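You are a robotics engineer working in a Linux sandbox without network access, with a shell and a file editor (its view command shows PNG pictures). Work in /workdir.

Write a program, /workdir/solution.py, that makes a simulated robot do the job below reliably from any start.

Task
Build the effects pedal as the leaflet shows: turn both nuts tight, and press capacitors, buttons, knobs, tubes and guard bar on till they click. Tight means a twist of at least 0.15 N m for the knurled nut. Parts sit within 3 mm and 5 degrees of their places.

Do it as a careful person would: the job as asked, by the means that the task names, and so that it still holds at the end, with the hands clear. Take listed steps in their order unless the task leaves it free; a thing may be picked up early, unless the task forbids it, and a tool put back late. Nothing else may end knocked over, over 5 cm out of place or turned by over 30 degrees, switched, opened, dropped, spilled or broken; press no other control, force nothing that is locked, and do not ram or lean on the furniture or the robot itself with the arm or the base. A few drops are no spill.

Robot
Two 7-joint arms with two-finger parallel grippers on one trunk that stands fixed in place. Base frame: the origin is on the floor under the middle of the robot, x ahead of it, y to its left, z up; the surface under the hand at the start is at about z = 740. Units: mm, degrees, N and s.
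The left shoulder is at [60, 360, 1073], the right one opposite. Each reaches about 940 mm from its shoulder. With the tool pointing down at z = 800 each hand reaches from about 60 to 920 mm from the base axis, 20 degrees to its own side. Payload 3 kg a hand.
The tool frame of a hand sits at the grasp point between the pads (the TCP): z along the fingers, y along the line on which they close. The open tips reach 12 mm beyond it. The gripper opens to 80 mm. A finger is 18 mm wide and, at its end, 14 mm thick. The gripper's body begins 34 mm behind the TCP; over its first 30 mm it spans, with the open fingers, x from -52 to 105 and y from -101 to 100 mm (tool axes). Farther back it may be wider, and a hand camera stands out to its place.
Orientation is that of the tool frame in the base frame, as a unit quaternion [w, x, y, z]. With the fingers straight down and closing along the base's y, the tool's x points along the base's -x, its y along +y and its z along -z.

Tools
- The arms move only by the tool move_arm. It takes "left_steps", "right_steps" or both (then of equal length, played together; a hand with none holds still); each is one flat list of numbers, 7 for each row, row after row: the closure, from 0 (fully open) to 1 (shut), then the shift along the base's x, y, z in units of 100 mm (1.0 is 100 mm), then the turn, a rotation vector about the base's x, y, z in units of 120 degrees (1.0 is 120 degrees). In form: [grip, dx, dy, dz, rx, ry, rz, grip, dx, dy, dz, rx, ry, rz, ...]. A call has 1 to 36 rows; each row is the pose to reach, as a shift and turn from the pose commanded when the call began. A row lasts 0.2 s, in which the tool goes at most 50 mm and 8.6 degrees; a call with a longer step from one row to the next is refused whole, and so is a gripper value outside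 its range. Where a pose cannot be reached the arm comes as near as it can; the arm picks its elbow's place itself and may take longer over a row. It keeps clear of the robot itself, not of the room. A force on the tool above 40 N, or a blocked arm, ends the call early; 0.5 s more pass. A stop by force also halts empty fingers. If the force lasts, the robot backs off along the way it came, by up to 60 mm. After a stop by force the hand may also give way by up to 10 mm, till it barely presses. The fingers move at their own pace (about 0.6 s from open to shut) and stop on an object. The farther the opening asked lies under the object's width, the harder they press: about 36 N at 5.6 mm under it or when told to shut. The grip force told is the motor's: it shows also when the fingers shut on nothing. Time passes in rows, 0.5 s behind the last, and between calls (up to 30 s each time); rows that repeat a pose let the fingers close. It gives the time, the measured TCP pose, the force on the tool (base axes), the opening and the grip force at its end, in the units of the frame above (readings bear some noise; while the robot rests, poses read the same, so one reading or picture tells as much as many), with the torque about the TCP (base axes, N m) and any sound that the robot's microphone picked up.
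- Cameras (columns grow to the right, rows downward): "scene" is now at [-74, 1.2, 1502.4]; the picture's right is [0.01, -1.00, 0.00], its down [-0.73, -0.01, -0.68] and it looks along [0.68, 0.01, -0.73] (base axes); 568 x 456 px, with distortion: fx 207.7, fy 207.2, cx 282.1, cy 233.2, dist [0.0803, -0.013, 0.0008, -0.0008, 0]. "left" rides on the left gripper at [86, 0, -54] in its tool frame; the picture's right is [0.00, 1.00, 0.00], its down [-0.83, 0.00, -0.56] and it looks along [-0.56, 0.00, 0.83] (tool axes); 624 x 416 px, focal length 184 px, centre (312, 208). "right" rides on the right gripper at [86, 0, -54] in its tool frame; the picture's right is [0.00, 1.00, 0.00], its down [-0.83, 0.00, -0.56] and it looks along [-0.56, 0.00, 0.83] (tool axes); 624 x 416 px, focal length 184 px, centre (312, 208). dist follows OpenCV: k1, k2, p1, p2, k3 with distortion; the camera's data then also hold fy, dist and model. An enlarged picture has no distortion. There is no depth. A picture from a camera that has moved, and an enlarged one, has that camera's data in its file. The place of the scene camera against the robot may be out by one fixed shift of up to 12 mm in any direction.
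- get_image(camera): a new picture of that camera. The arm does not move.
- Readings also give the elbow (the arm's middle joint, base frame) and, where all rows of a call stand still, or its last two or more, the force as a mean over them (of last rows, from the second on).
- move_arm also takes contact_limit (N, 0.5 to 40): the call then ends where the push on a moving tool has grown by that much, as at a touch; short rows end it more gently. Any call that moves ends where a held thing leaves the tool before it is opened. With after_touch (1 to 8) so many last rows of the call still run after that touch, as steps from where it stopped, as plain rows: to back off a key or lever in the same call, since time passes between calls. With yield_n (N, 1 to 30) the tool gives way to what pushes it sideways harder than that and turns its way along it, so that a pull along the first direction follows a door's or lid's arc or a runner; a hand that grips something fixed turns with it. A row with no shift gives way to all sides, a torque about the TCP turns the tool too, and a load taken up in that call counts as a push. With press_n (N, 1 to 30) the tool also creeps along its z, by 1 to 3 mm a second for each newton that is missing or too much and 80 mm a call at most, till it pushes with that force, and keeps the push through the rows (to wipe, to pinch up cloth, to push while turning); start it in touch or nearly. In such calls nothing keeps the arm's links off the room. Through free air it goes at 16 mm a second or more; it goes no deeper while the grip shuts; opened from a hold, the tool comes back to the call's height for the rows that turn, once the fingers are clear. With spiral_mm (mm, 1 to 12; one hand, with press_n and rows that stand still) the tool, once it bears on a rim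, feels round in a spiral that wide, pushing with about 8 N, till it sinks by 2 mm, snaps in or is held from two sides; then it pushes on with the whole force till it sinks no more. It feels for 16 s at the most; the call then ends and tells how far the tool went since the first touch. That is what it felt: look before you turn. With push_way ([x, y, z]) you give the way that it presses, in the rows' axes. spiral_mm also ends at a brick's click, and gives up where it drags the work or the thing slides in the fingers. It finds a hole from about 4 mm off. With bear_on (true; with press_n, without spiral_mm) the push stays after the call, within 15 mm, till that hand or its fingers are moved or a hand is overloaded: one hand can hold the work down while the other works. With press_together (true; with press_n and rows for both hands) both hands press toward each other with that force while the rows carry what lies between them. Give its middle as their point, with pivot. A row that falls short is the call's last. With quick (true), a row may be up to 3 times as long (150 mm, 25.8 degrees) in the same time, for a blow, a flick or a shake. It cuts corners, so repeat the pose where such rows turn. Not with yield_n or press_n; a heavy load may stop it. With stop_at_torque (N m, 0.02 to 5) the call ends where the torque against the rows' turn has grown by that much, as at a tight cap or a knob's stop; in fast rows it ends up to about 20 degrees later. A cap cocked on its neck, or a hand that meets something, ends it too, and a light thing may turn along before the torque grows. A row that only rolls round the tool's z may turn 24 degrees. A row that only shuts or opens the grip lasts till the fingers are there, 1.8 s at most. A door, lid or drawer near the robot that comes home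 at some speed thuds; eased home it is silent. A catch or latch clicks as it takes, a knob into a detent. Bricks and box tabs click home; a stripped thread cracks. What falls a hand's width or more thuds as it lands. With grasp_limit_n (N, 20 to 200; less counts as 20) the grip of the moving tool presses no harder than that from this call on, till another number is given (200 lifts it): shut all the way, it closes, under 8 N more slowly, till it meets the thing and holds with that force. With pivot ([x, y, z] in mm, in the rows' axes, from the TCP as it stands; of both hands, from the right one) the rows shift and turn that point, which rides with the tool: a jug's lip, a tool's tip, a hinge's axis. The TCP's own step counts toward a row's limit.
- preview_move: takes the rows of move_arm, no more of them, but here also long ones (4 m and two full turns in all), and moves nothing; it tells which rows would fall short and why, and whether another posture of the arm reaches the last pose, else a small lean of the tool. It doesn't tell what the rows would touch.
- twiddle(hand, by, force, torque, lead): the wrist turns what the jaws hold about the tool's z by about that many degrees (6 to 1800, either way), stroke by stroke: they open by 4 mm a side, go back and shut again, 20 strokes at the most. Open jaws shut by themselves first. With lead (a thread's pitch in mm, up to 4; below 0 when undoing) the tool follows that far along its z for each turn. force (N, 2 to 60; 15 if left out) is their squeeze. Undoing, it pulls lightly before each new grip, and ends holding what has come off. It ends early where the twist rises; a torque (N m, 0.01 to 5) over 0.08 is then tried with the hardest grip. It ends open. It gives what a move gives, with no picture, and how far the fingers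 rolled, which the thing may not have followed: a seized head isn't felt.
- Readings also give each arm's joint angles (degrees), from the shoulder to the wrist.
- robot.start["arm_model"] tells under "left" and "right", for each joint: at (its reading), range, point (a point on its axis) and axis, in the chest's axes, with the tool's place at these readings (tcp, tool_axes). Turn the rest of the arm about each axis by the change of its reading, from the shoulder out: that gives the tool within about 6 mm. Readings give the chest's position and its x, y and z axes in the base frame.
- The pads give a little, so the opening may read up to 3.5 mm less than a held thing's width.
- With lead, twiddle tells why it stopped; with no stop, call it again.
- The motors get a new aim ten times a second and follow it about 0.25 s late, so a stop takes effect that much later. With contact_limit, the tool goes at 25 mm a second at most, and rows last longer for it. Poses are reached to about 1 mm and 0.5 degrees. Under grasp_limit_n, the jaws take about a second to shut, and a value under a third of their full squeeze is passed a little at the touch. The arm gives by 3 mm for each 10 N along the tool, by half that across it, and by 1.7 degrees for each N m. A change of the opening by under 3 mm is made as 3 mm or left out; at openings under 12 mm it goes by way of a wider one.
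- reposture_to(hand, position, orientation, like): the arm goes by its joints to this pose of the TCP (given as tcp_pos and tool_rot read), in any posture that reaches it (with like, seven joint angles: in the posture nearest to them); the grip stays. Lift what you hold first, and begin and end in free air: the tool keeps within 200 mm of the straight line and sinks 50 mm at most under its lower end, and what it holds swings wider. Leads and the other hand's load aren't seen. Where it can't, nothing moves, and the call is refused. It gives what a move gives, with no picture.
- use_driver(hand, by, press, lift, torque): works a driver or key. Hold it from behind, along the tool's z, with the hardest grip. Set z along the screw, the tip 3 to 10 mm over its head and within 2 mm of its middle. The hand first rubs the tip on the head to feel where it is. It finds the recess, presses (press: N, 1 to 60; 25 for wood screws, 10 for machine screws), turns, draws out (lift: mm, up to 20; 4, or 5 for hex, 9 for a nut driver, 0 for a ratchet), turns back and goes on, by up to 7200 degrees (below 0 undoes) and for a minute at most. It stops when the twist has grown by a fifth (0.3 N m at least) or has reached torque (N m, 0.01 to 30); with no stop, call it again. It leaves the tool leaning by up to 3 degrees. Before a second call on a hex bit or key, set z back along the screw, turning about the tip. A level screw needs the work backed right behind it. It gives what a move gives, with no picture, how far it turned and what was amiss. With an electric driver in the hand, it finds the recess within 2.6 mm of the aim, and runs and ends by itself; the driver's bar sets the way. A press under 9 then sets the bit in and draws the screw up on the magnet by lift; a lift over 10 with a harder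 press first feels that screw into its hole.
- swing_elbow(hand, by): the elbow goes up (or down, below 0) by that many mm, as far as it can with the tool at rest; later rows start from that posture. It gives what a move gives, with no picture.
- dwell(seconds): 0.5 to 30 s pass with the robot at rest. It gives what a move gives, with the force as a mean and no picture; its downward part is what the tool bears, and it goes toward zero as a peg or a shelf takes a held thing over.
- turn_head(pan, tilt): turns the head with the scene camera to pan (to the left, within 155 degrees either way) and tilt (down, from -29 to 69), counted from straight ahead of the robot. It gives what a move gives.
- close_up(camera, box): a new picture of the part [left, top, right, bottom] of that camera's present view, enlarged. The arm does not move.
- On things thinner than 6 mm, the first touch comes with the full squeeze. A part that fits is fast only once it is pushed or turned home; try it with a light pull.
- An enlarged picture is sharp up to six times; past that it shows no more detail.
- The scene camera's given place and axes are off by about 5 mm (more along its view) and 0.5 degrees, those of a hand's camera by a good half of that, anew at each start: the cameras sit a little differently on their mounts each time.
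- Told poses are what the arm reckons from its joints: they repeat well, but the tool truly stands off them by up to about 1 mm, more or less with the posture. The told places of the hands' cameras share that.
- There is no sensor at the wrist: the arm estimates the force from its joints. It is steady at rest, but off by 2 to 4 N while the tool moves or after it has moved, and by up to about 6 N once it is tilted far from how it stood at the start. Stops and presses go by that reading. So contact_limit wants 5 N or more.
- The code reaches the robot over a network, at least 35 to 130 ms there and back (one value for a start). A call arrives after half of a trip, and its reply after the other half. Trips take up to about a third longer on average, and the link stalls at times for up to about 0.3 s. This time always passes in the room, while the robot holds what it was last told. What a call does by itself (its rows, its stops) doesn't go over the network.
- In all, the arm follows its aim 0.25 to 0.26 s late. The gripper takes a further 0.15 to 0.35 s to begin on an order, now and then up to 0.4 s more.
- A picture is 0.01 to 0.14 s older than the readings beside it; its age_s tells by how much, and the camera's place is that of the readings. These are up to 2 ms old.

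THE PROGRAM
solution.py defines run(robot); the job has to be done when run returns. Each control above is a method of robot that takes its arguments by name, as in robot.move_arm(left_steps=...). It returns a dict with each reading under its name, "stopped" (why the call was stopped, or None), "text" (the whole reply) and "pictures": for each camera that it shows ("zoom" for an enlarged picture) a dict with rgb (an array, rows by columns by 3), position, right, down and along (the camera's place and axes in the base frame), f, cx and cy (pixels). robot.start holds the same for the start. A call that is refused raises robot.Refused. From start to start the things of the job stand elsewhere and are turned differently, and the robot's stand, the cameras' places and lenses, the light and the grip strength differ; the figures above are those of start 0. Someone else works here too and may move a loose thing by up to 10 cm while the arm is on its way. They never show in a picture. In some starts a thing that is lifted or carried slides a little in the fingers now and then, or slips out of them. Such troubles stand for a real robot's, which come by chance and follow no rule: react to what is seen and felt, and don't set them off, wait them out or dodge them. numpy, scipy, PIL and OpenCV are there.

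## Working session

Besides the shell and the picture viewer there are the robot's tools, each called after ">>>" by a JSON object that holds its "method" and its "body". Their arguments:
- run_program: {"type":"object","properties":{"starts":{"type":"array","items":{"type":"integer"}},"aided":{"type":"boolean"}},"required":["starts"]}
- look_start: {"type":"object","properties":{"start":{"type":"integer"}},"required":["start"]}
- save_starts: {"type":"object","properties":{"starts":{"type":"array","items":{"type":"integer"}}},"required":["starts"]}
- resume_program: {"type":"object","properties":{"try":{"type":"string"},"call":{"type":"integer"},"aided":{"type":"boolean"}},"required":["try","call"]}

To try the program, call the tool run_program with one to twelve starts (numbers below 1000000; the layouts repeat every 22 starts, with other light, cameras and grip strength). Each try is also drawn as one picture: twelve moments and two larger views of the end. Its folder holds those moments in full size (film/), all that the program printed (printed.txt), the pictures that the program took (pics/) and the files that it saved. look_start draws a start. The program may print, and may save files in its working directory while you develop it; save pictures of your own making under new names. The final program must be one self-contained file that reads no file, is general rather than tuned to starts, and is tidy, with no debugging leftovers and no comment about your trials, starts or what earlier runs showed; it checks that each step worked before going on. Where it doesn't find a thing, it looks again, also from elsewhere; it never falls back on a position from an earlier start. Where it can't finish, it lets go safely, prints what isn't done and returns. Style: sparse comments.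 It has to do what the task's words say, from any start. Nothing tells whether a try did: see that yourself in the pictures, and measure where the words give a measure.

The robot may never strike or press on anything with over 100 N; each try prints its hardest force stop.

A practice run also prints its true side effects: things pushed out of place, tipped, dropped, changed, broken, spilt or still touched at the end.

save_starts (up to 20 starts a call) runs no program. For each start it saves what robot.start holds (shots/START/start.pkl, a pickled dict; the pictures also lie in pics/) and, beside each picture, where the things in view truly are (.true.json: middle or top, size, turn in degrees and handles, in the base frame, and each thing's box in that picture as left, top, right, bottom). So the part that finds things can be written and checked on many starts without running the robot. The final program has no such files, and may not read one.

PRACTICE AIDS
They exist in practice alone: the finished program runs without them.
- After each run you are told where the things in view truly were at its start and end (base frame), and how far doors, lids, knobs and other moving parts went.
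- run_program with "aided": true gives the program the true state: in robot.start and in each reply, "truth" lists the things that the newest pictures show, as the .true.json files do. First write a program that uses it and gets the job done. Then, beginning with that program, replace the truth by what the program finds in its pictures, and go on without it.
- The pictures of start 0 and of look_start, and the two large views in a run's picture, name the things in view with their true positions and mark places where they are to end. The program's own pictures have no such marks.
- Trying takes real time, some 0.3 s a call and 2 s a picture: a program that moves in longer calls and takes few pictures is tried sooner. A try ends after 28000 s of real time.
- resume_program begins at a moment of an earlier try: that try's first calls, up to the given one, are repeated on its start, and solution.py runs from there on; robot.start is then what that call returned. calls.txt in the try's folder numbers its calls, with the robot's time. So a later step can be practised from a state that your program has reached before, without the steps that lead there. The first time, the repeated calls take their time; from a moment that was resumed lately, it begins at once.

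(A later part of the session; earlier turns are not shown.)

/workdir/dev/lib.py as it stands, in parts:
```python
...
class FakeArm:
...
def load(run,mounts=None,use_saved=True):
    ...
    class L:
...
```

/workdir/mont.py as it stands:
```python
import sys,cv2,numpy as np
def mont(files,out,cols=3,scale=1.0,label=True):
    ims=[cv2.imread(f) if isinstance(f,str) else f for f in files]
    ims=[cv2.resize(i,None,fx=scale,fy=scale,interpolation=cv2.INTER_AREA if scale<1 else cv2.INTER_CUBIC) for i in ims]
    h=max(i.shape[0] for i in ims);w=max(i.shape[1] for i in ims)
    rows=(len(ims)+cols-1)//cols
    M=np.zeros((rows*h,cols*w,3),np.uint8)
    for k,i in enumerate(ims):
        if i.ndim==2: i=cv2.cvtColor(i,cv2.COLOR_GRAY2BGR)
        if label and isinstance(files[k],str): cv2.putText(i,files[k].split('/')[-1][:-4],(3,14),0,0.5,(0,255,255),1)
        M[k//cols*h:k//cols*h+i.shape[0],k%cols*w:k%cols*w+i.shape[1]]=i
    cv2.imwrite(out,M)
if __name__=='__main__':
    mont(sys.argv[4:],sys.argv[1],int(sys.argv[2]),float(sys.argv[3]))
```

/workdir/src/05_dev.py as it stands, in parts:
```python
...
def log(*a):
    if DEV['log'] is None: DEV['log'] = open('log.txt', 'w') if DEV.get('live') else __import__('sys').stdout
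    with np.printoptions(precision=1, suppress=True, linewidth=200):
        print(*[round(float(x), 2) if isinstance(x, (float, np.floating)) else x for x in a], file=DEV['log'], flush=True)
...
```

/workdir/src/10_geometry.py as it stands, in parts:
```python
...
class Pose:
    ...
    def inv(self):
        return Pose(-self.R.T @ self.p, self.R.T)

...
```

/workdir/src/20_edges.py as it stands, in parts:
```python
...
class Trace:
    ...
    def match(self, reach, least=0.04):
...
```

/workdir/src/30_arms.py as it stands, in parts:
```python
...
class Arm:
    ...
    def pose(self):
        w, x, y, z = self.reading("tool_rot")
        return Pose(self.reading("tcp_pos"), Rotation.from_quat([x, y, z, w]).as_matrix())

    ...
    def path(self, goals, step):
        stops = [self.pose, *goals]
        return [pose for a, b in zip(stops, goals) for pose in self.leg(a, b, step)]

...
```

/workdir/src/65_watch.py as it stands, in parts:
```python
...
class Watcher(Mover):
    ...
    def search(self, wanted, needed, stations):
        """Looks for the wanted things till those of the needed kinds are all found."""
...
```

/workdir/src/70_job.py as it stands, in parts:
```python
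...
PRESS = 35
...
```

>>> {"method": "run_program", "body": {"starts": [22,23,24,25,26,27,28,29,30,31,32,33], "aided": true}}

```text
start 22: the program ran to its end; ended at 1437 s after 799 calls; force stops 1, the hardest at 40 N; side effects: none; picture: runs/021_start22/film.png
truly, at the start (base frame, mm): circuit board middle [557.0, 211.0, 777.0], turned 63.0 degrees; transformer middle [524.0, -37.0, 761.0], turned 139.0 degrees; pedal cover middle [690.0, 185.0, 772.0], turned -90.0 degrees; blue capacitor middle [772.0, -10.0, 756.0], turned 145.0 degrees; blue capacitor middle [723.0, 53.0, 756.0], turned 123.0 degrees; knurled nut middle [533.0, -301.0, 754.0], turned 96.0 degrees; knurled nut middle [477.0, -332.0, 754.0], turned -31.0 degrees; foot button middle [755.0, -173.0, 756.0], turned 64.0 degrees; foot button middle [672.0, -335.0, 756.0], turned 96.0 degrees; cream knob middle [481.0, -246.0, 757.0], turned -93.0 degrees; yellow knob middle [792.0, -274.0, 757.0], turned -60.0 degrees; teal knob middle [829.0, -319.0, 749.0], turned -103.0 degrees; amplifier tube middle [483.0, -104.0, 759.0], turned -49.0 degrees; amplifier tube middle [705.0, -274.0, 759.0], turned 110.0 degrees; guard bar middle [740.0, -290.0, 783.0], turned -90.0 degrees; pedal base middle [655.0, -60.0, 783.0], turned -90.0 degrees
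truly, at the end (base frame, mm): circuit board middle [682.0, -59.0, 787.0], turned -89.0 degrees; transformer middle [622.0, -60.0, 772.0], turned 91.0 degrees; pedal cover middle [656.0, -59.0, 778.0], turned -89.0 degrees; blue capacitor middle [695.0, -5.0, 779.0], turned 72.0 degrees; blue capacitor middle [697.0, -111.0, 779.0], turned 132.0 degrees; knurled nut middle [619.0, -8.0, 802.0], turned 120.0 degrees; knurled nut middle [621.0, -112.0, 802.0], turned 3.0 degrees; foot button middle [619.0, -8.0, 816.0], turned 35.0 degrees; foot button middle [621.0, -112.0, 816.0], turned 127.0 degrees; cream knob middle [662.0, -15.0, 807.0], turned -107.0 degrees; yellow knob middle [663.0, -59.0, 807.0], turned -3.0 degrees; teal knob middle [664.0, -103.0, 807.0], turned 129.0 degrees; amplifier tube middle [697.0, -82.0, 811.0], turned -43.0 degrees; amplifier tube middle [696.0, -34.0, 811.0], turned -162.0 degrees; guard bar middle [696.0, -58.0, 827.0], turned -89.0 degrees; blue plug middle [921.0, -547.0, 746.0], turned 90.0 degrees
The pedal is built.

start 23: the program ran to its end; ended at 1432 s after 769 calls; force stops 0; side effects: none; picture: runs/021_start23/film.png
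truly, at the start (base frame, mm): circuit board middle [500.0, 285.0, 778.0], turned -90.0 degrees; transformer middle [507.0, 155.0, 761.0], turned 94.0 degrees; pedal cover middle [632.0, 333.0, 772.0], turned -7.0 degrees; blue capacitor middle [417.0, -181.0, 756.0], turned 68.0 degrees; blue capacitor middle [441.0, 296.0, 756.0], turned 77.0 degrees; knurled nut middle [477.0, -161.0, 754.0], turned 165.0 degrees; knurled nut middle [484.0, -70.0, 754.0], turned -158.0 degrees; foot button middle [398.0, -57.0, 751.0], turned -92.0 degrees; foot button middle [717.0, -59.0, 756.0], turned -133.0 degrees; cream knob middle [707.0, 85.0, 757.0], turned 130.0 degrees; yellow knob middle [627.0, -204.0, 757.0], turned -153.0 degrees; teal knob middle [627.0, -62.0, 757.0], turned -177.0 degrees; amplifier tube middle [511.0, 81.0, 759.0], turned -154.0 degrees; amplifier tube middle [741.0, -114.0, 759.0], turned 153.0 degrees; guard bar middle [690.0, -190.0, 783.0], turned -90.0 degrees; pedal base middle [605.0, 40.0, 783.0], turned -90.0 degrees
truly, at the end (base frame, mm): circuit board middle [631.0, 40.0, 787.0], turned -89.0 degrees; transformer middle [571.0, 39.0, 772.0], turned 91.0 degrees; pedal cover middle [605.0, 40.0, 778.0], turned -89.0 degrees; blue capacitor middle [644.0, 94.0, 779.0], turned 162.0 degrees; knurled nut middle [569.0, -13.0, 802.0], turned 159.0 degrees; knurled nut middle [568.0, 91.0, 802.0], turned -152.0 degrees; foot button middle [568.0, 91.0, 816.0], turned -88.0 degrees; foot button middle [569.0, -13.0, 816.0], turned -146.0 degrees; cream knob middle [611.0, 84.0, 807.0], turned 79.0 degrees; yellow knob middle [612.0, 40.0, 807.0], turned -77.0 degrees; teal knob middle [613.0, -4.0, 807.0], turned -142.0 degrees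; amplifier tube middle [645.0, 17.0, 811.0], turned -4.0 degrees; amplifier tube middle [645.0, 65.0, 811.0], turned -162.0 degrees; guard bar middle [645.0, 40.0, 827.0], turned -89.0 degrees; teal t-shirt middle [879.0, 532.0, 783.0], its own corners (two of the hem, then the upper outer ends) [[971.0, 542.0, 743.0], [868.0, 517.0, 743.0], [962.0, 644.0, 755.0], [947.0, 473.0, 741.0]], the middle of its top edge [769.0, 564.0, 745.0], 12% lying open; purple plug middle [871.0, -518.0, 746.0], turned 90.0 degrees
The pedal is built.

start 24: the program ran to its end; ended at 1250 s after 680 calls; force stops 0; side effects: none; picture: runs/021_start24/film.png
truly, at the start (base frame, mm): circuit board middle [470.0, 158.0, 777.0], turned 146.0 degrees; transformer middle [602.0, 65.0, 761.0], turned -80.0 degrees; pedal cover middle [640.0, 185.0, 772.0], turned -90.0 degrees; blue capacitor middle [643.0, -300.0, 756.0], turned -68.0 degrees; blue capacitor middle [730.0, 77.0, 756.0], turned 22.0 degrees; knurled nut middle [569.0, -246.0, 754.0], turned -115.0 degrees; knurled nut middle [575.0, -301.0, 754.0], turned 31.0 degrees; foot button middle [444.0, -123.0, 756.0], turned -98.0 degrees; foot button middle [404.0, -173.0, 752.0], turned -9.0 degrees; cream knob middle [735.0, -142.0, 757.0], turned 66.0 degrees; yellow knob middle [436.0, -256.0, 757.0], turned 78.0 degrees; teal knob middle [659.0, -178.0, 757.0], turned 74.0 degrees; amplifier tube middle [456.0, -29.0, 759.0], turned -164.0 degrees; amplifier tube middle [705.0, -62.0, 759.0], turned 136.0 degrees; guard bar middle [690.0, -290.0, 783.0], turned -90.0 degrees; pedal base middle [605.0, -60.0, 783.0], turned -90.0 degrees
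truly, at the end (base frame, mm): circuit board middle [633.0, -62.0, 787.0], turned -91.0 degrees; transformer middle [572.0, -60.0, 772.0], turned -91.0 degrees; pedal cover middle [606.0, -60.0, 778.0], turned -91.0 degrees; blue capacitor middle [647.0, -9.0, 779.0], turned -110.0 degrees; blue capacitor middle [646.0, -115.0, 779.0], turned -50.0 degrees; knurled nut middle [571.0, -8.0, 802.0], turned -109.0 degrees; knurled nut middle [570.0, -112.0, 802.0], turned 44.0 degrees; foot button middle [570.0, -112.0, 816.0], turned -99.0 degrees; foot button middle [571.0, -8.0, 816.0], turned -100.0 degrees; cream knob middle [614.0, -17.0, 807.0], turned 79.0 degrees; yellow knob middle [614.0, -61.0, 807.0], turned 92.0 degrees; teal knob middle [613.0, -105.0, 807.0], turned -31.0 degrees; amplifier tube middle [647.0, -38.0, 811.0], turned -164.0 degrees; amplifier tube middle [646.0, -86.0, 811.0], turned 136.0 degrees; guard bar middle [646.0, -61.0, 827.0], turned -91.0 degrees; blue plug middle [871.0, -547.0, 746.0], turned 90.0 degrees
The pedal is built.

start 25: the program ran to its end; ended at 1354 s after 731 calls; force stops 0; side effects: none; picture: runs/021_start25/film.png
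truly, at the start (base frame, mm): circuit board middle [483.0, 278.0, 774.0], turned 28.0 degrees; transformer middle [527.0, -116.0, 761.0], turned -136.0 degrees; pedal cover middle [654.0, 310.0, 772.0], turned -80.0 degrees; blue capacitor middle [429.0, -64.0, 756.0], turned 17.0 degrees; blue capacitor middle [513.0, 5.0, 756.0], turned -18.0 degrees; knurled nut middle [472.0, -3.0, 754.0], turned 162.0 degrees; knurled nut middle [694.0, 11.0, 754.0], turned -173.0 degrees; foot button middle [453.0, -164.0, 756.0], turned -82.0 degrees; foot button middle [595.0, -123.0, 756.0], turned -28.0 degrees; cream knob middle [394.0, -182.0, 749.0], turned -93.0 degrees; yellow knob middle [424.0, -107.0, 757.0], turned -168.0 degrees; teal knob middle [730.0, -236.0, 757.0], turned -109.0 degrees; amplifier tube middle [405.0, -310.0, 750.0], turned -163.0 degrees; amplifier tube middle [741.0, -72.0, 759.0], turned 37.0 degrees; guard bar middle [690.0, -190.0, 783.0], turned -90.0 degrees; pedal base middle [605.0, 40.0, 783.0], turned -90.0 degrees
truly, at the end (base frame, mm): circuit board middle [630.0, 43.0, 787.0], turned -89.0 degrees; transformer middle [570.0, 41.0, 772.0], turned -89.0 degrees; pedal cover middle [604.0, 42.0, 778.0], turned -89.0 degrees; blue capacitor middle [643.0, 96.0, 779.0], turned 49.0 degrees; blue capacitor middle [645.0, -10.0, 779.0], turned -24.0 degrees; knurled nut middle [569.0, -11.0, 802.0], turned 179.0 degrees; knurled nut middle [567.0, 93.0, 802.0], turned -76.0 degrees; foot button middle [567.0, 93.0, 816.0], turned -66.0 degrees; foot button middle [569.0, -11.0, 816.0], turned 0.0 degrees; cream knob middle [610.0, 86.0, 807.0], turned -87.0 degrees; yellow knob middle [611.0, 42.0, 807.0], turned -167.0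 degrees; teal knob middle [612.0, -2.0, 807.0], turned -79.0 degrees; amplifier tube middle [644.0, 67.0, 811.0], turned -162.0 degrees; amplifier tube middle [645.0, 19.0, 811.0], turned -43.0 degrees; guard bar middle [644.0, 43.0, 827.0], turned -89.0 degrees; teal t-shirt middle [879.0, 532.0, 783.0], its own corners (two of the hem, then the upper outer ends) [[971.0, 542.0, 743.0], [868.0, 517.0, 743.0], [962.0, 644.0, 755.0], [947.0, 473.0, 741.0]], the middle of its top edge [769.0, 564.0, 745.0], 12% lying open
The pedal is built.

start 26: the program ran to its end; ended at 1208 s after 640 calls; force stops 0; side effects: none; picture: runs/021_start26/film.png
truly, at the start (base frame, mm): circuit board middle [466.0, 190.0, 775.0], turned 130.0 degrees; transformer middle [681.0, -186.0, 761.0], turned 61.0 degrees; pedal cover middle [643.0, 223.0, 772.0], turned 26.0 degrees; blue capacitor middle [422.0, -326.0, 756.0], turned -51.0 degrees; blue capacitor middle [435.0, -182.0, 756.0], turned -94.0 degrees; knurled nut middle [731.0, -70.0, 754.0], turned -24.0 degrees; knurled nut middle [605.0, -236.0, 754.0], turned -30.0 degrees; foot button middle [511.0, -248.0, 756.0], turned -157.0 degrees; foot button middle [630.0, -313.0, 756.0], turned 33.0 degrees; cream knob middle [430.0, -265.0, 757.0], turned -33.0 degrees; yellow knob middle [520.0, -45.0, 757.0], turned 82.0 degrees; teal knob middle [528.0, -173.0, 757.0], turned 82.0 degrees; amplifier tube middle [422.0, -130.0, 759.0], turned 82.0 degrees; amplifier tube middle [486.0, -134.0, 759.0], turned 19.0 degrees; guard bar middle [690.0, -290.0, 783.0], turned -90.0 degrees; pedal base middle [605.0, -60.0, 783.0], turned -90.0 degrees
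truly, at the end (base frame, mm): circuit board middle [632.0, -59.0, 787.0], turned -90.0 degrees; transformer middle [572.0, -59.0, 772.0], turned 90.0 degrees; pedal cover middle [606.0, -59.0, 778.0], turned -90.0 degrees; blue capacitor middle [647.0, -6.0, 779.0], turned -108.0 degrees; knurled nut middle [570.0, -7.0, 802.0], turned 9.0 degrees; knurled nut middle [570.0, -111.0, 802.0], turned 0.0 degrees; foot button middle [570.0, -111.0, 816.0], turned -142.0 degrees; foot button middle [570.0, -7.0, 816.0], turned 62.0 degrees; cream knob middle [614.0, -15.0, 807.0], turned -49.0 degrees; yellow knob middle [613.0, -59.0, 807.0], turned 156.0 degrees; teal knob middle [613.0, -103.0, 807.0], turned 82.0 degrees; amplifier tube middle [647.0, -35.0, 811.0], turned -163.0 degrees; amplifier tube middle [646.0, -83.0, 811.0], turned -44.0 degrees; guard bar middle [646.0, -59.0, 827.0], turned -90.0 degrees; blue plug middle [871.0, -548.0, 746.0], turned 90.0 degrees; purple plug middle [871.0, -582.0, 746.0], turned 90.0 degrees
The pedal is built.

start 27: the program ran to its end; ended at 1324 s after 744 calls; force stops 0; side effects: none; picture: runs/021_start27/film.png
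truly, at the start (base frame, mm): circuit board middle [600.0, 235.0, 778.0], turned -90.0 degrees; transformer middle [767.0, -130.0, 761.0], turned -3.0 degrees; pedal cover middle [740.0, 235.0, 772.0], turned -90.0 degrees; blue capacitor middle [550.0, 26.0, 756.0], turned -59.0 degrees; blue capacitor middle [579.0, 135.0, 756.0], turned -45.0 degrees; knurled nut middle [686.0, 123.0, 754.0], turned -165.0 degrees; knurled nut middle [592.0, -75.0, 754.0], turned -61.0 degrees; foot button middle [835.0, -65.0, 756.0], turned -71.0 degrees; foot button middle [525.0, -80.0, 756.0], turned -178.0 degrees; cream knob middle [625.0, -202.0, 757.0], turned 141.0 degrees; yellow knob middle [755.0, -262.0, 757.0], turned -70.0 degrees; teal knob middle [816.0, 52.0, 757.0], turned -85.0 degrees; amplifier tube middle [581.0, -121.0, 759.0], turned -94.0 degrees; amplifier tube middle [683.0, -174.0, 759.0], turned -43.0 degrees; guard bar middle [790.0, -240.0, 783.0], turned -90.0 degrees; pedal base middle [705.0, -10.0, 783.0], turned -90.0 degrees
truly, at the end (base frame, mm): circuit board middle [732.0, -8.0, 787.0], turned -91.0 degrees; transformer middle [672.0, -7.0, 772.0], turned 88.0 degrees; pedal cover middle [706.0, -7.0, 778.0], turned -92.0 degrees; blue capacitor middle [747.0, 45.0, 779.0], turned -132.0 degrees; blue capacitor middle [745.0, -61.0, 779.0], turned 109.0 degrees; knurled nut middle [668.0, -58.0, 802.0], turned 162.0 degrees; knurled nut middle [671.0, 45.0, 802.0], turned -44.0 degrees; foot button middle [671.0, 45.0, 816.0], turned -42.0 degrees; foot button middle [668.0, -58.0, 816.0], turned 180.0 degrees; cream knob middle [714.0, 37.0, 807.0], turned 125.0 degrees; yellow knob middle [713.0, -7.0, 807.0], turned -12.0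 degrees; teal knob middle [712.0, -51.0, 807.0], turned -100.0 degrees; amplifier tube middle [746.0, 16.0, 811.0], turned -164.0 degrees; amplifier tube middle [745.0, -32.0, 811.0], turned -45.0 degrees; guard bar middle [746.0, -8.0, 827.0], turned -92.0 degrees
The pedal is built.

start 28: the program ran to its end; ended at 1416 s after 706 calls; force stops 0; side effects: none; picture: runs/021_start28/film.png
truly, at the start (base frame, mm): circuit board middle [563.0, 265.0, 777.0], turned -75.0 degrees; transformer middle [468.0, 242.0, 761.0], turned -53.0 degrees; pedal cover middle [743.0, 211.0, 772.0], turned -90.0 degrees; blue capacitor middle [456.0, 140.0, 747.0], turned -180.0 degrees; blue capacitor middle [627.0, 117.0, 756.0], turned 21.0 degrees; knurled nut middle [623.0, 153.0, 754.0], turned 77.0 degrees; knurled nut middle [672.0, -120.0, 754.0], turned 92.0 degrees; foot button middle [754.0, 43.0, 756.0], turned -65.0 degrees; foot button middle [788.0, -201.0, 756.0], turned 151.0 degrees; cream knob middle [504.0, -29.0, 757.0], turned -89.0 degrees; yellow knob middle [443.0, -76.0, 749.0], turned -94.0 degrees; teal knob middle [538.0, 38.0, 757.0], turned -127.0 degrees; amplifier tube middle [483.0, -131.0, 759.0], turned -91.0 degrees; amplifier tube middle [786.0, -131.0, 759.0], turned 122.0 degrees; guard bar middle [740.0, -240.0, 783.0], turned -90.0 degrees; pedal base middle [655.0, -10.0, 783.0], turned -90.0 degrees
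truly, at the end (base frame, mm): circuit board middle [683.0, -9.0, 787.0], turned -93.0 degrees; transformer middle [623.0, -6.0, 772.0], turned -92.0 degrees; pedal cover middle [657.0, -8.0, 778.0], turned -92.0 degrees; blue capacitor middle [695.0, -63.0, 779.0], turned -76.0 degrees; blue capacitor middle [699.0, 43.0, 779.0], turned -111.0 degrees; knurled nut middle [618.0, -58.0, 802.0], turned 54.0 degrees; knurled nut middle [623.0, 46.0, 802.0], turned 37.0 degrees; foot button middle [623.0, 46.0, 816.0], turned 24.0 degrees; foot button middle [618.0, -58.0, 816.0], turned -167.0 degrees; cream knob middle [666.0, 35.0, 807.0], turned -58.0 degrees; yellow knob middle [664.0, -9.0, 807.0], turned 113.0 degrees; teal knob middle [662.0, -53.0, 807.0], turned -149.0 degrees; amplifier tube middle [698.0, 14.0, 811.0], turned -166.0 degrees; amplifier tube middle [696.0, -34.0, 811.0], turned 134.0 degrees; guard bar middle [697.0, -9.0, 827.0], turned -92.0 degrees; teal t-shirt middle [929.0, 482.0, 783.0], its own corners (two of the hem, then the upper outer ends) [[1021.0, 492.0, 743.0], [918.0, 467.0, 743.0], [1012.0, 594.0, 755.0], [997.0, 423.0, 741.0]], the middle of its top edge [819.0, 514.0, 745.0], 12% lying open
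The pedal is built.

start 29: the program ran to its end; ended at 1573 s after 746 calls; force stops 1, the hardest at 40 N; side effects: none; picture: runs/021_start29/film.png
truly, at the start (base frame, mm): circuit board middle [550.0, 235.0, 778.0], turned -90.0 degrees; transformer middle [593.0, -156.0, 761.0], turned 175.0 degrees; pedal cover middle [701.0, 272.0, 772.0], turned 138.0 degrees; blue capacitor middle [762.0, -76.0, 756.0], turned 156.0 degrees; blue capacitor middle [566.0, 75.0, 756.0], turned 6.0 degrees; knurled nut middle [475.0, -62.0, 754.0], turned 114.0 degrees; knurled nut middle [596.0, -203.0, 754.0], turned 37.0 degrees; foot button middle [488.0, 130.0, 756.0], turned -64.0 degrees; foot button middle [507.0, -142.0, 756.0], turned 54.0 degrees; cream knob middle [442.0, -185.0, 749.0], turned 79.0 degrees; yellow knob middle [445.0, -348.0, 749.0], turned -73.0 degrees; teal knob middle [518.0, -10.0, 757.0], turned 45.0 degrees; amplifier tube middle [668.0, -254.0, 759.0], turned -110.0 degrees; amplifier tube middle [799.0, -277.0, 759.0], turned -1.0 degrees; guard bar middle [740.0, -240.0, 783.0], turned -90.0 degrees; pedal base middle [655.0, -10.0, 783.0], turned -90.0 degrees
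truly, at the end (base frame, mm): circuit board middle [681.0, -13.0, 787.0], turned -92.0 degrees; transformer middle [620.0, -11.0, 772.0], turned -92.0 degrees; pedal cover middle [655.0, -12.0, 778.0], turned -92.0 degrees; blue capacitor middle [696.0, 39.0, 779.0], turned 97.0 degrees; blue capacitor middle [693.0, -66.0, 779.0], turned -50.0 degrees; knurled nut middle [617.0, -63.0, 802.0], turned 96.0 degrees; knurled nut middle [620.0, 41.0, 802.0], turned 45.0 degrees; foot button middle [620.0, 41.0, 816.0], turned -66.0 degrees; foot button middle [617.0, -63.0, 816.0], turned 53.0 degrees; cream knob middle [663.0, 31.0, 807.0], turned -174.0 degrees; yellow knob middle [662.0, -13.0, 807.0], turned 41.0 degrees; teal knob middle [660.0, -56.0, 807.0], turned 28.0 degrees; amplifier tube middle [695.0, 11.0, 811.0], turned -165.0 degrees; amplifier tube middle [694.0, -37.0, 811.0], turned -45.0 degrees; guard bar middle [695.0, -13.0, 827.0], turned -92.0 degrees; teal t-shirt middle [929.0, 482.0, 783.0], its own corners (two of the hem, then the upper outer ends) [[1021.0, 492.0, 743.0], [918.0, 467.0, 743.0], [1012.0, 594.0, 755.0], [997.0, 423.0, 741.0]], the middle of its top edge [819.0, 514.0, 745.0], 12% lying open
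The pedal is built.

start 30: the program ran to its end; ended at 1252 s after 683 calls; force stops 0; side effects: none; picture: runs/021_start30/film.png
truly, at the start (base frame, mm): circuit board middle [461.0, 322.0, 775.0], turned 150.0 degrees; transformer middle [539.0, 162.0, 761.0], turned 90.0 degrees; pedal cover middle [640.0, 285.0, 772.0], turned -90.0 degrees; blue capacitor middle [404.0, -278.0, 750.0], turned 175.0 degrees; blue capacitor middle [518.0, 101.0, 756.0], turned 105.0 degrees; knurled nut middle [431.0, -192.0, 754.0], turned 155.0 degrees; knurled nut middle [500.0, -78.0, 754.0], turned -112.0 degrees; foot button middle [482.0, -210.0, 756.0], turned 123.0 degrees; foot button middle [728.0, -75.0, 756.0], turned -35.0 degrees; cream knob middle [745.0, -233.0, 757.0], turned 112.0 degrees; yellow knob middle [607.0, -149.0, 757.0], turned -173.0 degrees; teal knob middle [431.0, 65.0, 757.0], turned 102.0 degrees; amplifier tube middle [638.0, -108.0, 759.0], turned 60.0 degrees; amplifier tube middle [489.0, 59.0, 759.0], turned -124.0 degrees; guard bar middle [690.0, -190.0, 783.0], turned -90.0 degrees; pedal base middle [605.0, 40.0, 783.0], turned -90.0 degrees
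truly, at the end (base frame, mm): circuit board middle [631.0, 43.0, 787.0], turned -90.0 degrees; transformer middle [571.0, 42.0, 772.0], turned 90.0 degrees; pedal cover middle [605.0, 43.0, 778.0], turned -90.0 degrees; blue capacitor middle [645.0, -10.0, 779.0], turned 109.0 degrees; knurled nut middle [569.0, -10.0, 802.0], turned 148.0 degrees; knurled nut middle [569.0, 94.0, 802.0], turned -63.0 degrees; foot button middle [569.0, 94.0, 816.0], turned 152.0 degrees; foot button middle [569.0, -10.0, 816.0], turned -49.0 degrees; cream knob middle [612.0, 87.0, 807.0], turned 143.0 degrees; yellow knob middle [612.0, 43.0, 807.0], turned -127.0 degrees; teal knob middle [612.0, -1.0, 807.0], turned 147.0 degrees; amplifier tube middle [645.0, 19.0, 811.0], turned -43.0 degrees; amplifier tube middle [645.0, 67.0, 811.0], turned -163.0 degrees; guard bar middle [645.0, 43.0, 827.0], turned -90.0 degrees; teal t-shirt middle [879.0, 532.0, 783.0], its own corners (two of the hem, then the upper outer ends) [[971.0, 542.0, 743.0], [868.0, 517.0, 743.0], [962.0, 644.0, 755.0], [947.0, 473.0, 741.0]], the middle of its top edge [769.0, 564.0, 745.0], 12% lying open; purple plug middle [871.0, -518.0, 746.0], turned 90.0 degrees
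The pedal is built.

start 31: the program ran to its end; ended at 1732 s after 1022 calls; force stops 0; side effects: none; picture: runs/021_start31/film.png
truly, at the start (base frame, mm): circuit board middle [293.0, 268.0, 770.0], turned 76.0 degrees; transformer middle [421.0, 137.0, 761.0], turned -68.0 degrees; pedal cover middle [496.0, 283.0, 772.0], turned -138.0 degrees; blue capacitor middle [563.0, 70.0, 756.0], turned -12.0 degrees; blue capacitor middle [275.0, 28.0, 756.0], turned 0.0 degrees; knurled nut middle [277.0, -90.0, 754.0], turned 145.0 degrees; knurled nut middle [390.0, -239.0, 754.0], turned -49.0 degrees; foot button middle [283.0, -179.0, 756.0], turned -66.0 degrees; foot button middle [338.0, -91.0, 756.0], turned -107.0 degrees; cream knob middle [584.0, -12.0, 757.0], turned 124.0 degrees; yellow knob middle [269.0, -22.0, 757.0], turned 43.0 degrees; teal knob middle [506.0, -137.0, 757.0], turned -159.0 degrees; amplifier tube middle [549.0, -77.0, 759.0], turned 86.0 degrees; amplifier tube middle [278.0, -296.0, 759.0], turned 84.0 degrees; guard bar middle [540.0, -240.0, 783.0], turned -90.0 degrees; leaflet middle [764.0, 30.0, 873.0], turned -94.0 degrees
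truly, at the end (base frame, mm): circuit board middle [482.0, -12.0, 787.0], turned -92.0 degrees; transformer middle [422.0, -11.0, 772.0], turned -91.0 degrees; pedal cover middle [456.0, -12.0, 778.0], turned -91.0 degrees; blue capacitor middle [494.0, -66.0, 779.0], turned 107.0 degrees; knurled nut middle [419.0, -62.0, 802.0], turned 134.0 degrees; knurled nut middle [421.0, 42.0, 802.0], turned -33.0 degrees; foot button middle [421.0, 42.0, 816.0], turned -7.0 degrees; foot button middle [419.0, -62.0, 816.0], turned -78.0 degrees; cream knob middle [464.0, 32.0, 807.0], turned 141.0 degrees; yellow knob middle [463.0, -12.0, 807.0], turned 55.0 degrees; teal knob middle [461.0, -56.0, 807.0], turned -101.0 degrees; amplifier tube middle [495.0, -37.0, 811.0], turned -45.0 degrees; amplifier tube middle [496.0, 11.0, 811.0], turned -164.0 degrees; guard bar middle [496.0, -12.0, 827.0], turned -91.0 degrees; teal t-shirt middle [729.0, 482.0, 783.0], its own corners (two of the hem, then the upper outer ends) [[821.0, 492.0, 743.0], [718.0, 467.0, 743.0], [812.0, 594.0, 755.0], [797.0, 423.0, 741.0]], the middle of its top edge [619.0, 514.0, 745.0], 12% lying open; purple plug middle [721.0, -568.0, 746.0], turned 90.0 degrees
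The pedal is built.

start 32: the program ran to its end; ended at 1759 s after 914 calls; force stops 0; side effects: fuzz guard is still touched; picture: runs/021_start32/film.png
truly, at the start (base frame, mm): circuit board middle [606.0, 185.0, 770.0], turned -63.0 degrees; transformer middle [756.0, 224.0, 761.0], turned -105.0 degrees; pedal cover middle [822.0, 339.0, 772.0], turned -176.0 degrees; blue capacitor middle [658.0, 90.0, 756.0], turned -4.0 degrees; blue capacitor middle [892.0, -91.0, 756.0], turned -31.0 degrees; knurled nut middle [729.0, -54.0, 754.0], turned 161.0 degrees; knurled nut middle [567.0, 51.0, 754.0], turned 19.0 degrees; foot button middle [627.0, -41.0, 756.0], turned 35.0 degrees; foot button middle [622.0, 72.0, 756.0], turned -178.0 degrees; cream knob middle [863.0, 155.0, 757.0], turned 161.0 degrees; yellow knob middle [809.0, -102.0, 757.0], turned 172.0 degrees; teal knob middle [546.0, -110.0, 749.0], turned -75.0 degrees; amplifier tube middle [580.0, -22.0, 759.0], turned 110.0 degrees; amplifier tube middle [659.0, -150.0, 759.0], turned -170.0 degrees; guard bar middle [840.0, -140.0, 783.0], turned -90.0 degrees; pedal base middle [755.0, 90.0, 783.0], turned -90.0 degrees
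truly, at the end (base frame, mm): circuit board middle [784.0, 89.0, 787.0], turned -91.0 degrees; transformer middle [724.0, 91.0, 772.0], turned -92.0 degrees; pedal cover middle [758.0, 90.0, 778.0], turned -92.0 degrees; blue capacitor middle [799.0, 142.0, 779.0], turned -110.0 degrees; blue capacitor middle [797.0, 36.0, 779.0], turned -66.0 degrees; knurled nut middle [720.0, 39.0, 802.0], turned 147.0 degrees; knurled nut middle [723.0, 143.0, 802.0], turned 19.0 degrees; foot button middle [723.0, 143.0, 816.0], turned 48.0 degrees; foot button middle [720.0, 39.0, 816.0], turned 135.0 degrees; cream knob middle [766.0, 133.0, 807.0], turned -65.0 degrees; yellow knob middle [765.0, 90.0, 807.0], turned -145.0 degrees; teal knob middle [764.0, 46.0, 807.0], turned -91.0 degrees; amplifier tube middle [799.0, 113.0, 811.0], turned -165.0 degrees; amplifier tube middle [797.0, 65.0, 811.0], turned 90.0 degrees; guard bar middle [797.0, 14.0, 842.0], turned -16.0 degrees; pedal base middle [758.0, 90.0, 783.0], turned -92.0 degrees
Stopped: too many troubles
Not done: guard bar

start 33: the program ran to its end; ended at 1407 s after 732 calls; force stops 0; side effects: none; picture: runs/021_start33/film.png
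truly, at the start (base frame, mm): circuit board middle [593.0, 115.0, 777.0], turned 98.0 degrees; transformer middle [501.0, -65.0, 758.0], turned 110.0 degrees; pedal cover middle [742.0, 209.0, 772.0], turned 22.0 degrees; blue capacitor middle [581.0, -151.0, 756.0], turned 104.0 degrees; blue capacitor middle [503.0, -318.0, 747.0], turned -178.0 degrees; knurled nut middle [576.0, -289.0, 754.0], turned 35.0 degrees; knurled nut middle [530.0, -270.0, 754.0], turned 18.0 degrees; foot button middle [803.0, 85.0, 756.0], turned 13.0 degrees; foot button middle [543.0, -166.0, 756.0], turned -67.0 degrees; cream knob middle [811.0, -197.0, 757.0], turned -118.0 degrees; yellow knob middle [753.0, -317.0, 757.0], turned -133.0 degrees; teal knob middle [609.0, -7.0, 757.0], turned -118.0 degrees; amplifier tube middle [744.0, -206.0, 759.0], turned 25.0 degrees; amplifier tube middle [602.0, -61.0, 759.0], turned -66.0 degrees; guard bar middle [790.0, -290.0, 783.0], turned -90.0 degrees; pedal base middle [705.0, -60.0, 783.0], turned -90.0 degrees
truly, at the end (base frame, mm): circuit board middle [731.0, -60.0, 787.0], turned -90.0 degrees; transformer middle [670.0, -59.0, 772.0], turned 90.0 degrees; pedal cover middle [704.0, -59.0, 778.0], turned -90.0 degrees; blue capacitor middle [745.0, -113.0, 779.0], turned 131.0 degrees; blue capacitor middle [745.0, -7.0, 779.0], turned 89.0 degrees; knurled nut middle [669.0, -8.0, 802.0], turned 44.0 degrees; knurled nut middle [668.0, -112.0, 802.0], turned 10.0 degrees; foot button middle [668.0, -112.0, 816.0], turned -2.0 degrees; foot button middle [669.0, -8.0, 816.0], turned -51.0 degrees; cream knob middle [712.0, -15.0, 807.0], turned -88.0 degrees; yellow knob middle [712.0, -59.0, 807.0], turned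 -89.0 degrees; teal knob middle [712.0, -103.0, 807.0], turned 122.0 degrees; amplifier tube middle [745.0, -84.0, 811.0], turned -43.0 degrees; amplifier tube middle [745.0, -36.0, 811.0], turned 16.0 degrees; guard bar middle [744.0, -60.0, 827.0], turned -90.0 degrees
The pedal is built.
```

```bash
cd /workdir; cat > tr.py <<'E'
import sys,glob,re
for d in sorted(glob.glob(f'/workdir/runs/{sys.argv[1]}_start*'),key=lambda d:int(d.split('start')[1])):
    out=[]; n=0; pecks={}; kind=None
    for i,l in enumerate(open(d+'/log.txt',errors='ignore')):
        m=re.match(r'\s*\.(\d+) ',l)
        if m:
            n=int(m[1])
            if 'passed its limit' in l: out.append(f'{i+1}:FORCE')
            if 'thud' in l: out.append(f'{i+1}:thud')
            continue
        if l.startswith('lower'):
            k=l.split()[1][:3]; pecks.setdefault(k,[0]); pecks[k][-1]+=1
        if l.startswith('DONE') and l.split()[1][:3] in pecks: pecks[l.split()[1][:3]].append(0)
        if re.match('TROUBLE|BUG|NOT DONE|RETRY|SLID|tight|PRESS HOME|CLEAR|CARRY|refused',l): out.append(f'{i+1}:'+re.sub(r'\s+',' ',l.strip().replace('TROUBLE the ','!'))[:(22 if l.startswith(('CARRY','CLEAR')) else 52)].split('(')[0])
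    print(d.split('/')[-1],'pecks',' '.join(k+':'+','.join(map(str,v[:-1] or v)) for k,v in pecks.items() if max(v)>1)); print('    ',' | '.join(out))
E
python tr.py 021
```

```text
021_start22 pecks cap:1,6 cre:2 yel:2
     91:CARRY capacitor  | 140:FORCE | 141:tight route -1.55 -7.3 | 632:CARRY teal knob  | 655:!teal knob is not where it was seen | 722:refused reposture_to was refused: it found no way th | 809:CARRY tube 
021_start23 pecks cap:5,1
     169:!capacitor slipped out of the left hand | 488:CARRY button  | 653:thud | 654:!teal knob slipped out of the right hand | 721:CARRY tube  | 802:CARRY tube 
021_start24 pecks cap:3,1
     609:CARRY tube  | 688:CARRY tube  | 715:CARRY tube 
021_start25 pecks cap:1,3 tea:3
     94:CARRY capacitor  | 528:CARRY cream knob  | 690:CARRY tube  | 767:CARRY tube 
021_start26 pecks cap:2,2 cre:2 tub:2,1
     673:CARRY tube 
021_start27 pecks cir:4 cap:1,4 nut:1,2 cre:3 yel:6 tea:2
     65:NOT DONE circuit board TRUE d [ 1.3 -1.1 25.1] tilt  | 66:!circuit board does not sit in its place | 678:CARRY teal knob  | 747:CARRY tube 
021_start28 pecks tub:2,1
     88:CARRY capacitor  | 168:CARRY capacitor  | 648:!teal knob slipped out of the left hand
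021_start29 pecks cap:2,3
     148:CARRY capacitor  | 197:FORCE | 198:tight route -2.51 -8.15 | 542:CARRY cream knob  | 620:CARRY yellow knob  | 739:CARRY tube 
021_start30 pecks cre:2 tub:2,1
     319:!nut seems to have moved | 322:!nut is not where it was seen | 616:CARRY tube  | 703:CARRY tube 
021_start31 pecks cap:2,1 tub:1,43
     605:CARRY tube  | 681:!tube is not where it was seen | 808:RETRY | 895:RETRY | 897:!tube does not go into its place | 1007:RETRY | 1048:NOT DONE tube TRUE d [ 3.3 -9.2 1.1] tilt 148 yaw -1 | 1056:PRESS HOME [ 0.6 -0.1 -5.5] False | 1066:NOT DONE tube TRUE d [ 3.4 -9.5 1.6] tilt 148 yaw -1 | 1067:!tube does not sit in its place | 1072:!tube seems to have moved | 1117:NOT DONE tube TRUE d [-2.6 8.5 -3. ] tilt 83 yaw -15 | 1118:!tube does not sit in its place | 1125:CARRY tube 
021_start32 pecks but:1,2 yel:8 gua:6
     17:CLEAR cream knob [863. | 22:CARRY cream knob  | 110:CARRY capacitor  | 191:CARRY capacitor None t | 195:CARRY guard bar  | 215:CARRY capacitor  | 740:CARRY teal knob  | 962:!fingers shut at 0 mm on the guard bar | 1066:RETRY | 1078:RETRY | 1080:!guard bar does not go into its place | 1081:tight route -29.5 5.71 | 1083:tight route -29.5 -4.69 | 1085:!left arm did not get to its place | 1086:tight route -29.5 -4.66 | 1088:tight route -29.5 -4.71 | 1090:!left arm did not get to its place | 1091:tight route -29.5 -4.77 | 1093:tight route -29.5 -3.91 | 1095:!left arm did not get to its place | 1096:tight route -29.5 -0.92 | 1098:tight route -29.5 -1.05 | 1100:!left arm did not get to its place | 1101:tight route -29.5 2.24 | 1103:tight route -29.5 3.22 | 1105:!left arm did not get to its place | 1106:tight route -29.5 4.32 | 1108:tight route -29.5 3.83 | 1110:!left arm did not get to its place | 1111:tight route -29.5 2.78 | 1113:tight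 route -29.5 2.3 | 1115:!left arm did not get to its place | 1116:tight route -29.5 3.0 | 1118:tight route -29.5 2.5 | 1120:!left arm did not get to its place | 1121:tight route -29.5 2.89 | 1123:tight route -29.5 3.11 | 1125:!left arm did not get to its place | 1126:tight route -29.5 2.72 | 1128:tight route -29.5 2.94 | 1130:!left arm did not get to its place | 1131:tight route -29.5 2.94 | 1133:tight route -29.5 2.85 | 1135:!left arm did not get to its place
021_start33 pecks yel:4
     98:CARRY capacitor  | 178:CARRY capacitor  | 603:tight route -0.55 14 | 685:CARRY tube  | 765:CARRY tube 
```

```bash
cd /workdir && cat > sl.sh <<'E'
#!/bin/bash
# run start from to
sed -n "$3,$4p" /workdir/runs/$1_start$2/log.txt | grep -av "^stock" | sed -E 's/stopped in row ([0-9]+) \(\w+ hand\): the force on the tool changed.*/STOP/; s/; the commanded pose.*//; s/ \(the readings.*//; s/ +/ /g; s/, /,/g; s/.contact_limit.: 7/cl/' | cut -c1-${5:-170}
E
chmod +x sl.sh; ./sl.sh 021 22 125 146; echo; ./sl.sh 021 29 186 202
```

```text
 .121 move l [539.6,29.2,762.8] F [0.1,1.1,0.9] w 12.7 j [18,37,15,117,-20,27,-40] 
 .122 move l [539.4,29.1,772.7] F [-0.2,1.3,-0.6] w 12.7 j [17,36,15,118,-20,28,-40] 
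 .123 move l [539.0,29.0,804.3] F [0.3,1.5,0.4] w 12.7 j [16,32,17,119,-18,31,-41] 
 .124 move l [590.3,112.6,877.2] F [-0.6,1.3,-0.9] w 12.7 j [-45,47,63,128,10,20,-93] 
load 43 capacitor 1.0 0.38 [ 0.1 -0. -0.3 0. -0.1 -0. ] TRUE d [-0.3 -0.2 -0.3] tilt 45 yaw 105.0
 .126 move r [589.5,33.6,946.7] F [1.8,-1.5,-2.8] w 28.1 j [10,23,23,114,59,33,-108] 
 .127 move r [590.2,69.2,911.5] F [2.7,-1.0,-1.7] w 28.1 j [13,30,24,110,60,28,-109] 
handover 44 0.89 0.67 [-0.4 0.3 -1.1 0.5 -0.2 -0.2] TRUE d [ 0.1 -0.5 0.8] tilt 45 yaw 105.0
 .129 move r [590.3,79.3,900.0] F [2.9,-0.3,-3.7] w 28.1 j [15,32,23,108,62,28,-110] 
 .130 move r [589.4,81.9,897.3] F [2.0,-1.3,-2.5] w 28.1 j [15,33,23,108,62,27,-110] 
 .131 move r [589.5,83.0,897.5] F [2.2,-1.3,-2.6] w 28.1 j [15,33,23,108,63,27,-111] 
 .132 move r [590.2,91.8,887.7] F [1.6,-0.9,-0.9] w 28.1 j [16,35,23,106,62,26,-111] {cl}
 .133 move r [590.3,92.2,887.4] F [1.6,-2.1,0.1] w 28.1 j [16,35,23,106,62,26,-110] 
 .134 move r [590.0,91.7,887.3] F [2.8,-2.0,0.3] w 12.7 j [16,35,23,106,62,26,-111] 
 .135 move l [591.7,113.1,877.6] F [3.3,3.4,-3.1] w 27.6 j [-45,47,63,128,10,20,-93] 
 .136 move l [590.4,123.5,889.7] F [-0.7,3.7,1.8] w 27.8 j [-48,45,65,129,10,22,-93] stopped in row 3 (right hand): the force on the tool passed its limit at 40 N
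tight route -1.55 -7.3
 .137 move l [549.2,559.5,967.7] F [0.2,1.2,0.7] w 27.8 j [-61,5,39,129,-5,46,-18] 
 .138 move r [725.6,46.9,840.4] F [-0.6,0.4,0.1] w 12.7 j [40,62,-15,56,14,63,-34] 
pedal [45] 0.81 0.41 [-0.8 -1.5 -0.2 0. 0. -0.4] z -0.03
load 46 capacitor 0.99 0.48 [ 0.2 0.1 -1. -0. 0.1 -0. ] TRUE d [-0.5 -0.1 0. ] tilt 1 yaw 71.0
 .141 move r [695.6,-7.3,808.8] F [0.5,1.8,0.0] w 12.7 j [41,52,-15,80,15,49,-39] 

load 44 capacitor 0.99 0.38 [-0.6 0.1 -2. 0. -0.1 -0. ] TRUE d [-1.1 -0. -1. ] tilt 44 yaw 139.0
 .164 move r [589.5,85.3,949.7] F [-1.1,-3.1,0.2] w 28.2 j [-18,45,60,113,4,18,-69] 
 .165 move r [590.8,119.9,914.3] F [-1.0,-3.4,0.6] w 28.2 j [-10,50,54,108,2,15,-68] 
handover 45 0.83 0.62 [-0.4 1.5 -1. 0.9 -0.1 -0.1] TRUE d [-0.7 -1.5 0. ] tilt 44 yaw 139.0
 .167 move r [589.2,132.4,902.7] F [-0.2,-2.8,-0.7] w 28.2 j [-8,52,53,106,2,13,-68] 
 .168 move r [589.7,133.1,901.8] F [-0.7,-2.3,-0.4] w 28.2 j [-8,52,53,106,2,13,-68] 
 .169 move r [589.8,135.2,898.7] F [-1.0,-2.8,0.5] w 28.2 j [-7,53,53,106,2,13,-68] 
 .170 move r [589.5,143.9,890.8] F [-0.9,-3.6,1.7] w 28.2 j [-5,54,52,104,1,13,-68] {cl}
 .171 move r [589.4,143.7,890.5] F [-1.1,-3.3,2.4] w 28.2 j [-5,53,52,104,2,13,-67] 
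 .172 move r [589.4,143.7,890.6] F [-1.3,-3.9,2.5] w 12.6 j [-5,53,52,104,1,13,-68] 
 .173 move l [590.1,162.7,878.1] F [4.6,0.7,-0.6] w 28.6 j [-28,27,41,126,50,35,-124] 
 .174 move l [589.4,174.2,890.7] F [1.9,0.4,8.1] w 28.6 j [-30,24,41,127,50,37,-124] stopped in row 3 (left hand): the force on the tool passed its limit at 40 N
tight route -2.51 -8.15
 .175 move l [549.5,559.7,969.1] F [1.1,-1.5,-0.3] w 28.6 j [-32,4,10,129,-1,46,-21] 
 .176 move r [696.5,43.4,871.7] F [-1.6,-0.9,1.7] w 12.2 j [23,51,13,70,-12,60,-22] 
pedal [46] 0.77 0.92 [-0.7 -0.4 -0.3 -0. 0. -0.4] z -0.04
load 47 capacitor 1.0 0.48 [-0.4 0. -1.1 0. 0. -0. ] TRUE d [-0.5 -0.8 -0.1] tilt 1 yaw 100.0
```

```bash
cd /workdir/dev && cat > ho.py <<'E'
from lib import *
import re
for f in sorted(glob.glob('/workdir/runs/021_start*/log.txt')):
    txt=open(f,errors='ignore').read().split('\n'); L=load(os.path.dirname(f))
    for i,l in enumerate(txt):
        if l.startswith('handover'):
            k=int(l.split()[1]); e=L.idx[k]; t=0 if e['hand']=='left' else 1; g=1-t
            ld=e['loads'][g]
            if ld[0]!='capacitor': continue
            G,T=Pose(*e['arms'][g][0]),Pose(*e['arms'][t][0]); rel=G.inv@T
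            pos=[np.array(re.search(r'\[(.*?)\]',x)[1].split(','),float) for x in txt[i+1:i+9] if ' move ' in x]
            p=G.inv@pos[5]
            print(f.split('/')[3][4:],k,e['hand'],'taker tcp in giver',p.round(1),'taker z',rel.R[:,2].round(2),'x',rel.R[:,0].round(2),'part',ld[1].round(1),ld[2][:,2].round(2),'FORCE' if 'passed its' in ''.join(txt[i:i+10]) else '')
E
python ho.py
```

```text
start22 44 right taker tcp in giver [-21.6  -0.2   7.4] taker z [ 1.    0.01 -0.  ] x [0. 0. 1.] part [-9.5 -0.   6.6] [-1. -0.  0.] FORCE
start22 53 right taker tcp in giver [-22.4  -0.4   7.3] taker z [1. 0. 0.] x [-0. -0.  1.] part [-10.1   0.    6.4] [-1. -0. -0.] 
start23 33 left taker tcp in giver [-21.4  -0.3   7.1] taker z [ 1.    0.01 -0.  ] x [ 0. -0.  1.] part [-9.2 -0.1  6.5] [-1.   -0.01  0.01] 
start23 53 right taker tcp in giver [-21.2   0.    4.6] taker z [1. 0. 0.] x [-0.  0.  1.] part [-9.8  0.   5.1] [-1.   -0.   -0.01] 
start24 33 left taker tcp in giver [-21.8  -0.1  11.6] taker z [ 0.98  0.01 -0.21] x [ 0.21 -0.    0.98] part [-9.3 -0.   9.3] [-0.98 -0.    0.21] 
start24 42 left taker tcp in giver [-21.5   0.1  10.3] taker z [ 0.98  0.   -0.2 ] x [ 0.2  -0.    0.98] part [-9.6  0.   8.6] [-0.98  0.    0.2 ] 
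start25 45 left taker tcp in giver [-22.1   0.8   6.6] taker z [1. 0. 0.] x [-0.   -0.01  1.  ] part [-9.8 -0.1  6.3] [-1. -0. -0.] 
start25 54 right taker tcp in giver [-22.9   0.6   5.6] taker z [1. 0. 0.] x [-0.  0.  1.] part [-9.9 -0.1  5.5] [-1.   -0.01 -0.  ] 
start26 33 left taker tcp in giver [-22.2   0.7   6.9] taker z [ 1.    0.01 -0.  ] x [0. 0. 1.] part [-9.3  0.1  5.8] [-1. -0.  0.] 
start26 42 left taker tcp in giver [-22.8   0.5   6.9] taker z [ 1.   -0.01  0.01] x [-0.01  0.    1.  ] part [-10.3   0.1   6.4] [-1.    0.01 -0.01] 
start27 42 right taker tcp in giver [-21.5  -0.2   6.9] taker z [ 1. -0. -0.] x [0. 0. 1.] part [-9.5  0.   6.7] [-1.    0.    0.01] 
start27 51 left taker tcp in giver [-22.   -0.4   6.6] taker z [ 1. -0. -0.] x [ 0. -0.  1.] part [-9.9 -0.1  6.4] [-1. -0. -0.] 
start28 37 left taker tcp in giver [-21.5   0.7   6.9] taker z [ 1.   -0.01 -0.  ] x [0. 0. 1.] part [-10.2  -0.    5.8] [-1.    0.01  0.  ] 
start28 49 left taker tcp in giver [-21.    0.1   6.5] taker z [ 1. -0. -0.] x [0. 0. 1.] part [-9.7 -0.   6.5] [-1.   -0.01  0.  ] 
start29 33 left taker tcp in giver [-21.7  -0.2   7.4] taker z [1. 0. 0.] x [-0.  0.  1.] part [-9.7  0.1  7.1] [-1. -0.  0.] 
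start29 45 right taker tcp in giver [-21.7  -0.7   4.4] taker z [1.   0.   0.01] x [-0.01  0.    1.  ] part [-9.8  0.   4.6] [-1. -0. -0.] FORCE
start30 50 right taker tcp in giver [-22.9   0.2  12. ] taker z [ 0.98 -0.01 -0.21] x [0.21 0.01 0.98] part [-10.1   0.1   8.9] [-0.98  0.01  0.2 ] 
start31 41 right taker tcp in giver [-20.7  -0.7   6.3] taker z [ 1. -0.  0.] x [-0.    0.01  1.  ] part [-9.7  0.1  5.8] [-1.  0. -0.] 
start31 50 right taker tcp in giver [-21.8  -0.5   7.6] taker z [1. 0. 0.] x [-0.  0.  1.] part [-9.3  0.1  6.2] [-1. -0. -0.] 
start32 39 left taker tcp in giver [-22.2   0.2   6.1] taker z [1. 0. 0.] x [-0.  0.  1.] part [-10.   -0.    5.8] [-1. -0. -0.] 
start32 53 left taker tcp in giver [-21.8   0.3   6.1] taker z [ 1.   -0.    0.01] x [-0.01 -0.01  1.  ] part [-8.9 -0.   6.4] [-1.   -0.   -0.01] 
start33 53 right taker tcp in giver [-22.7  -0.2   5.9] taker z [1.   0.   0.01] x [-0.01  0.    1.  ] part [-8.8  0.   5.8] [-1.  0. -0.] 
start33 66 right taker tcp in giver [-22.2   0.1   7. ] taker z [ 1.  0. -0.] x [ 0. -0.  1.] part [-9.1  0.1  7.1] [-1.    0.   -0.01] 
```

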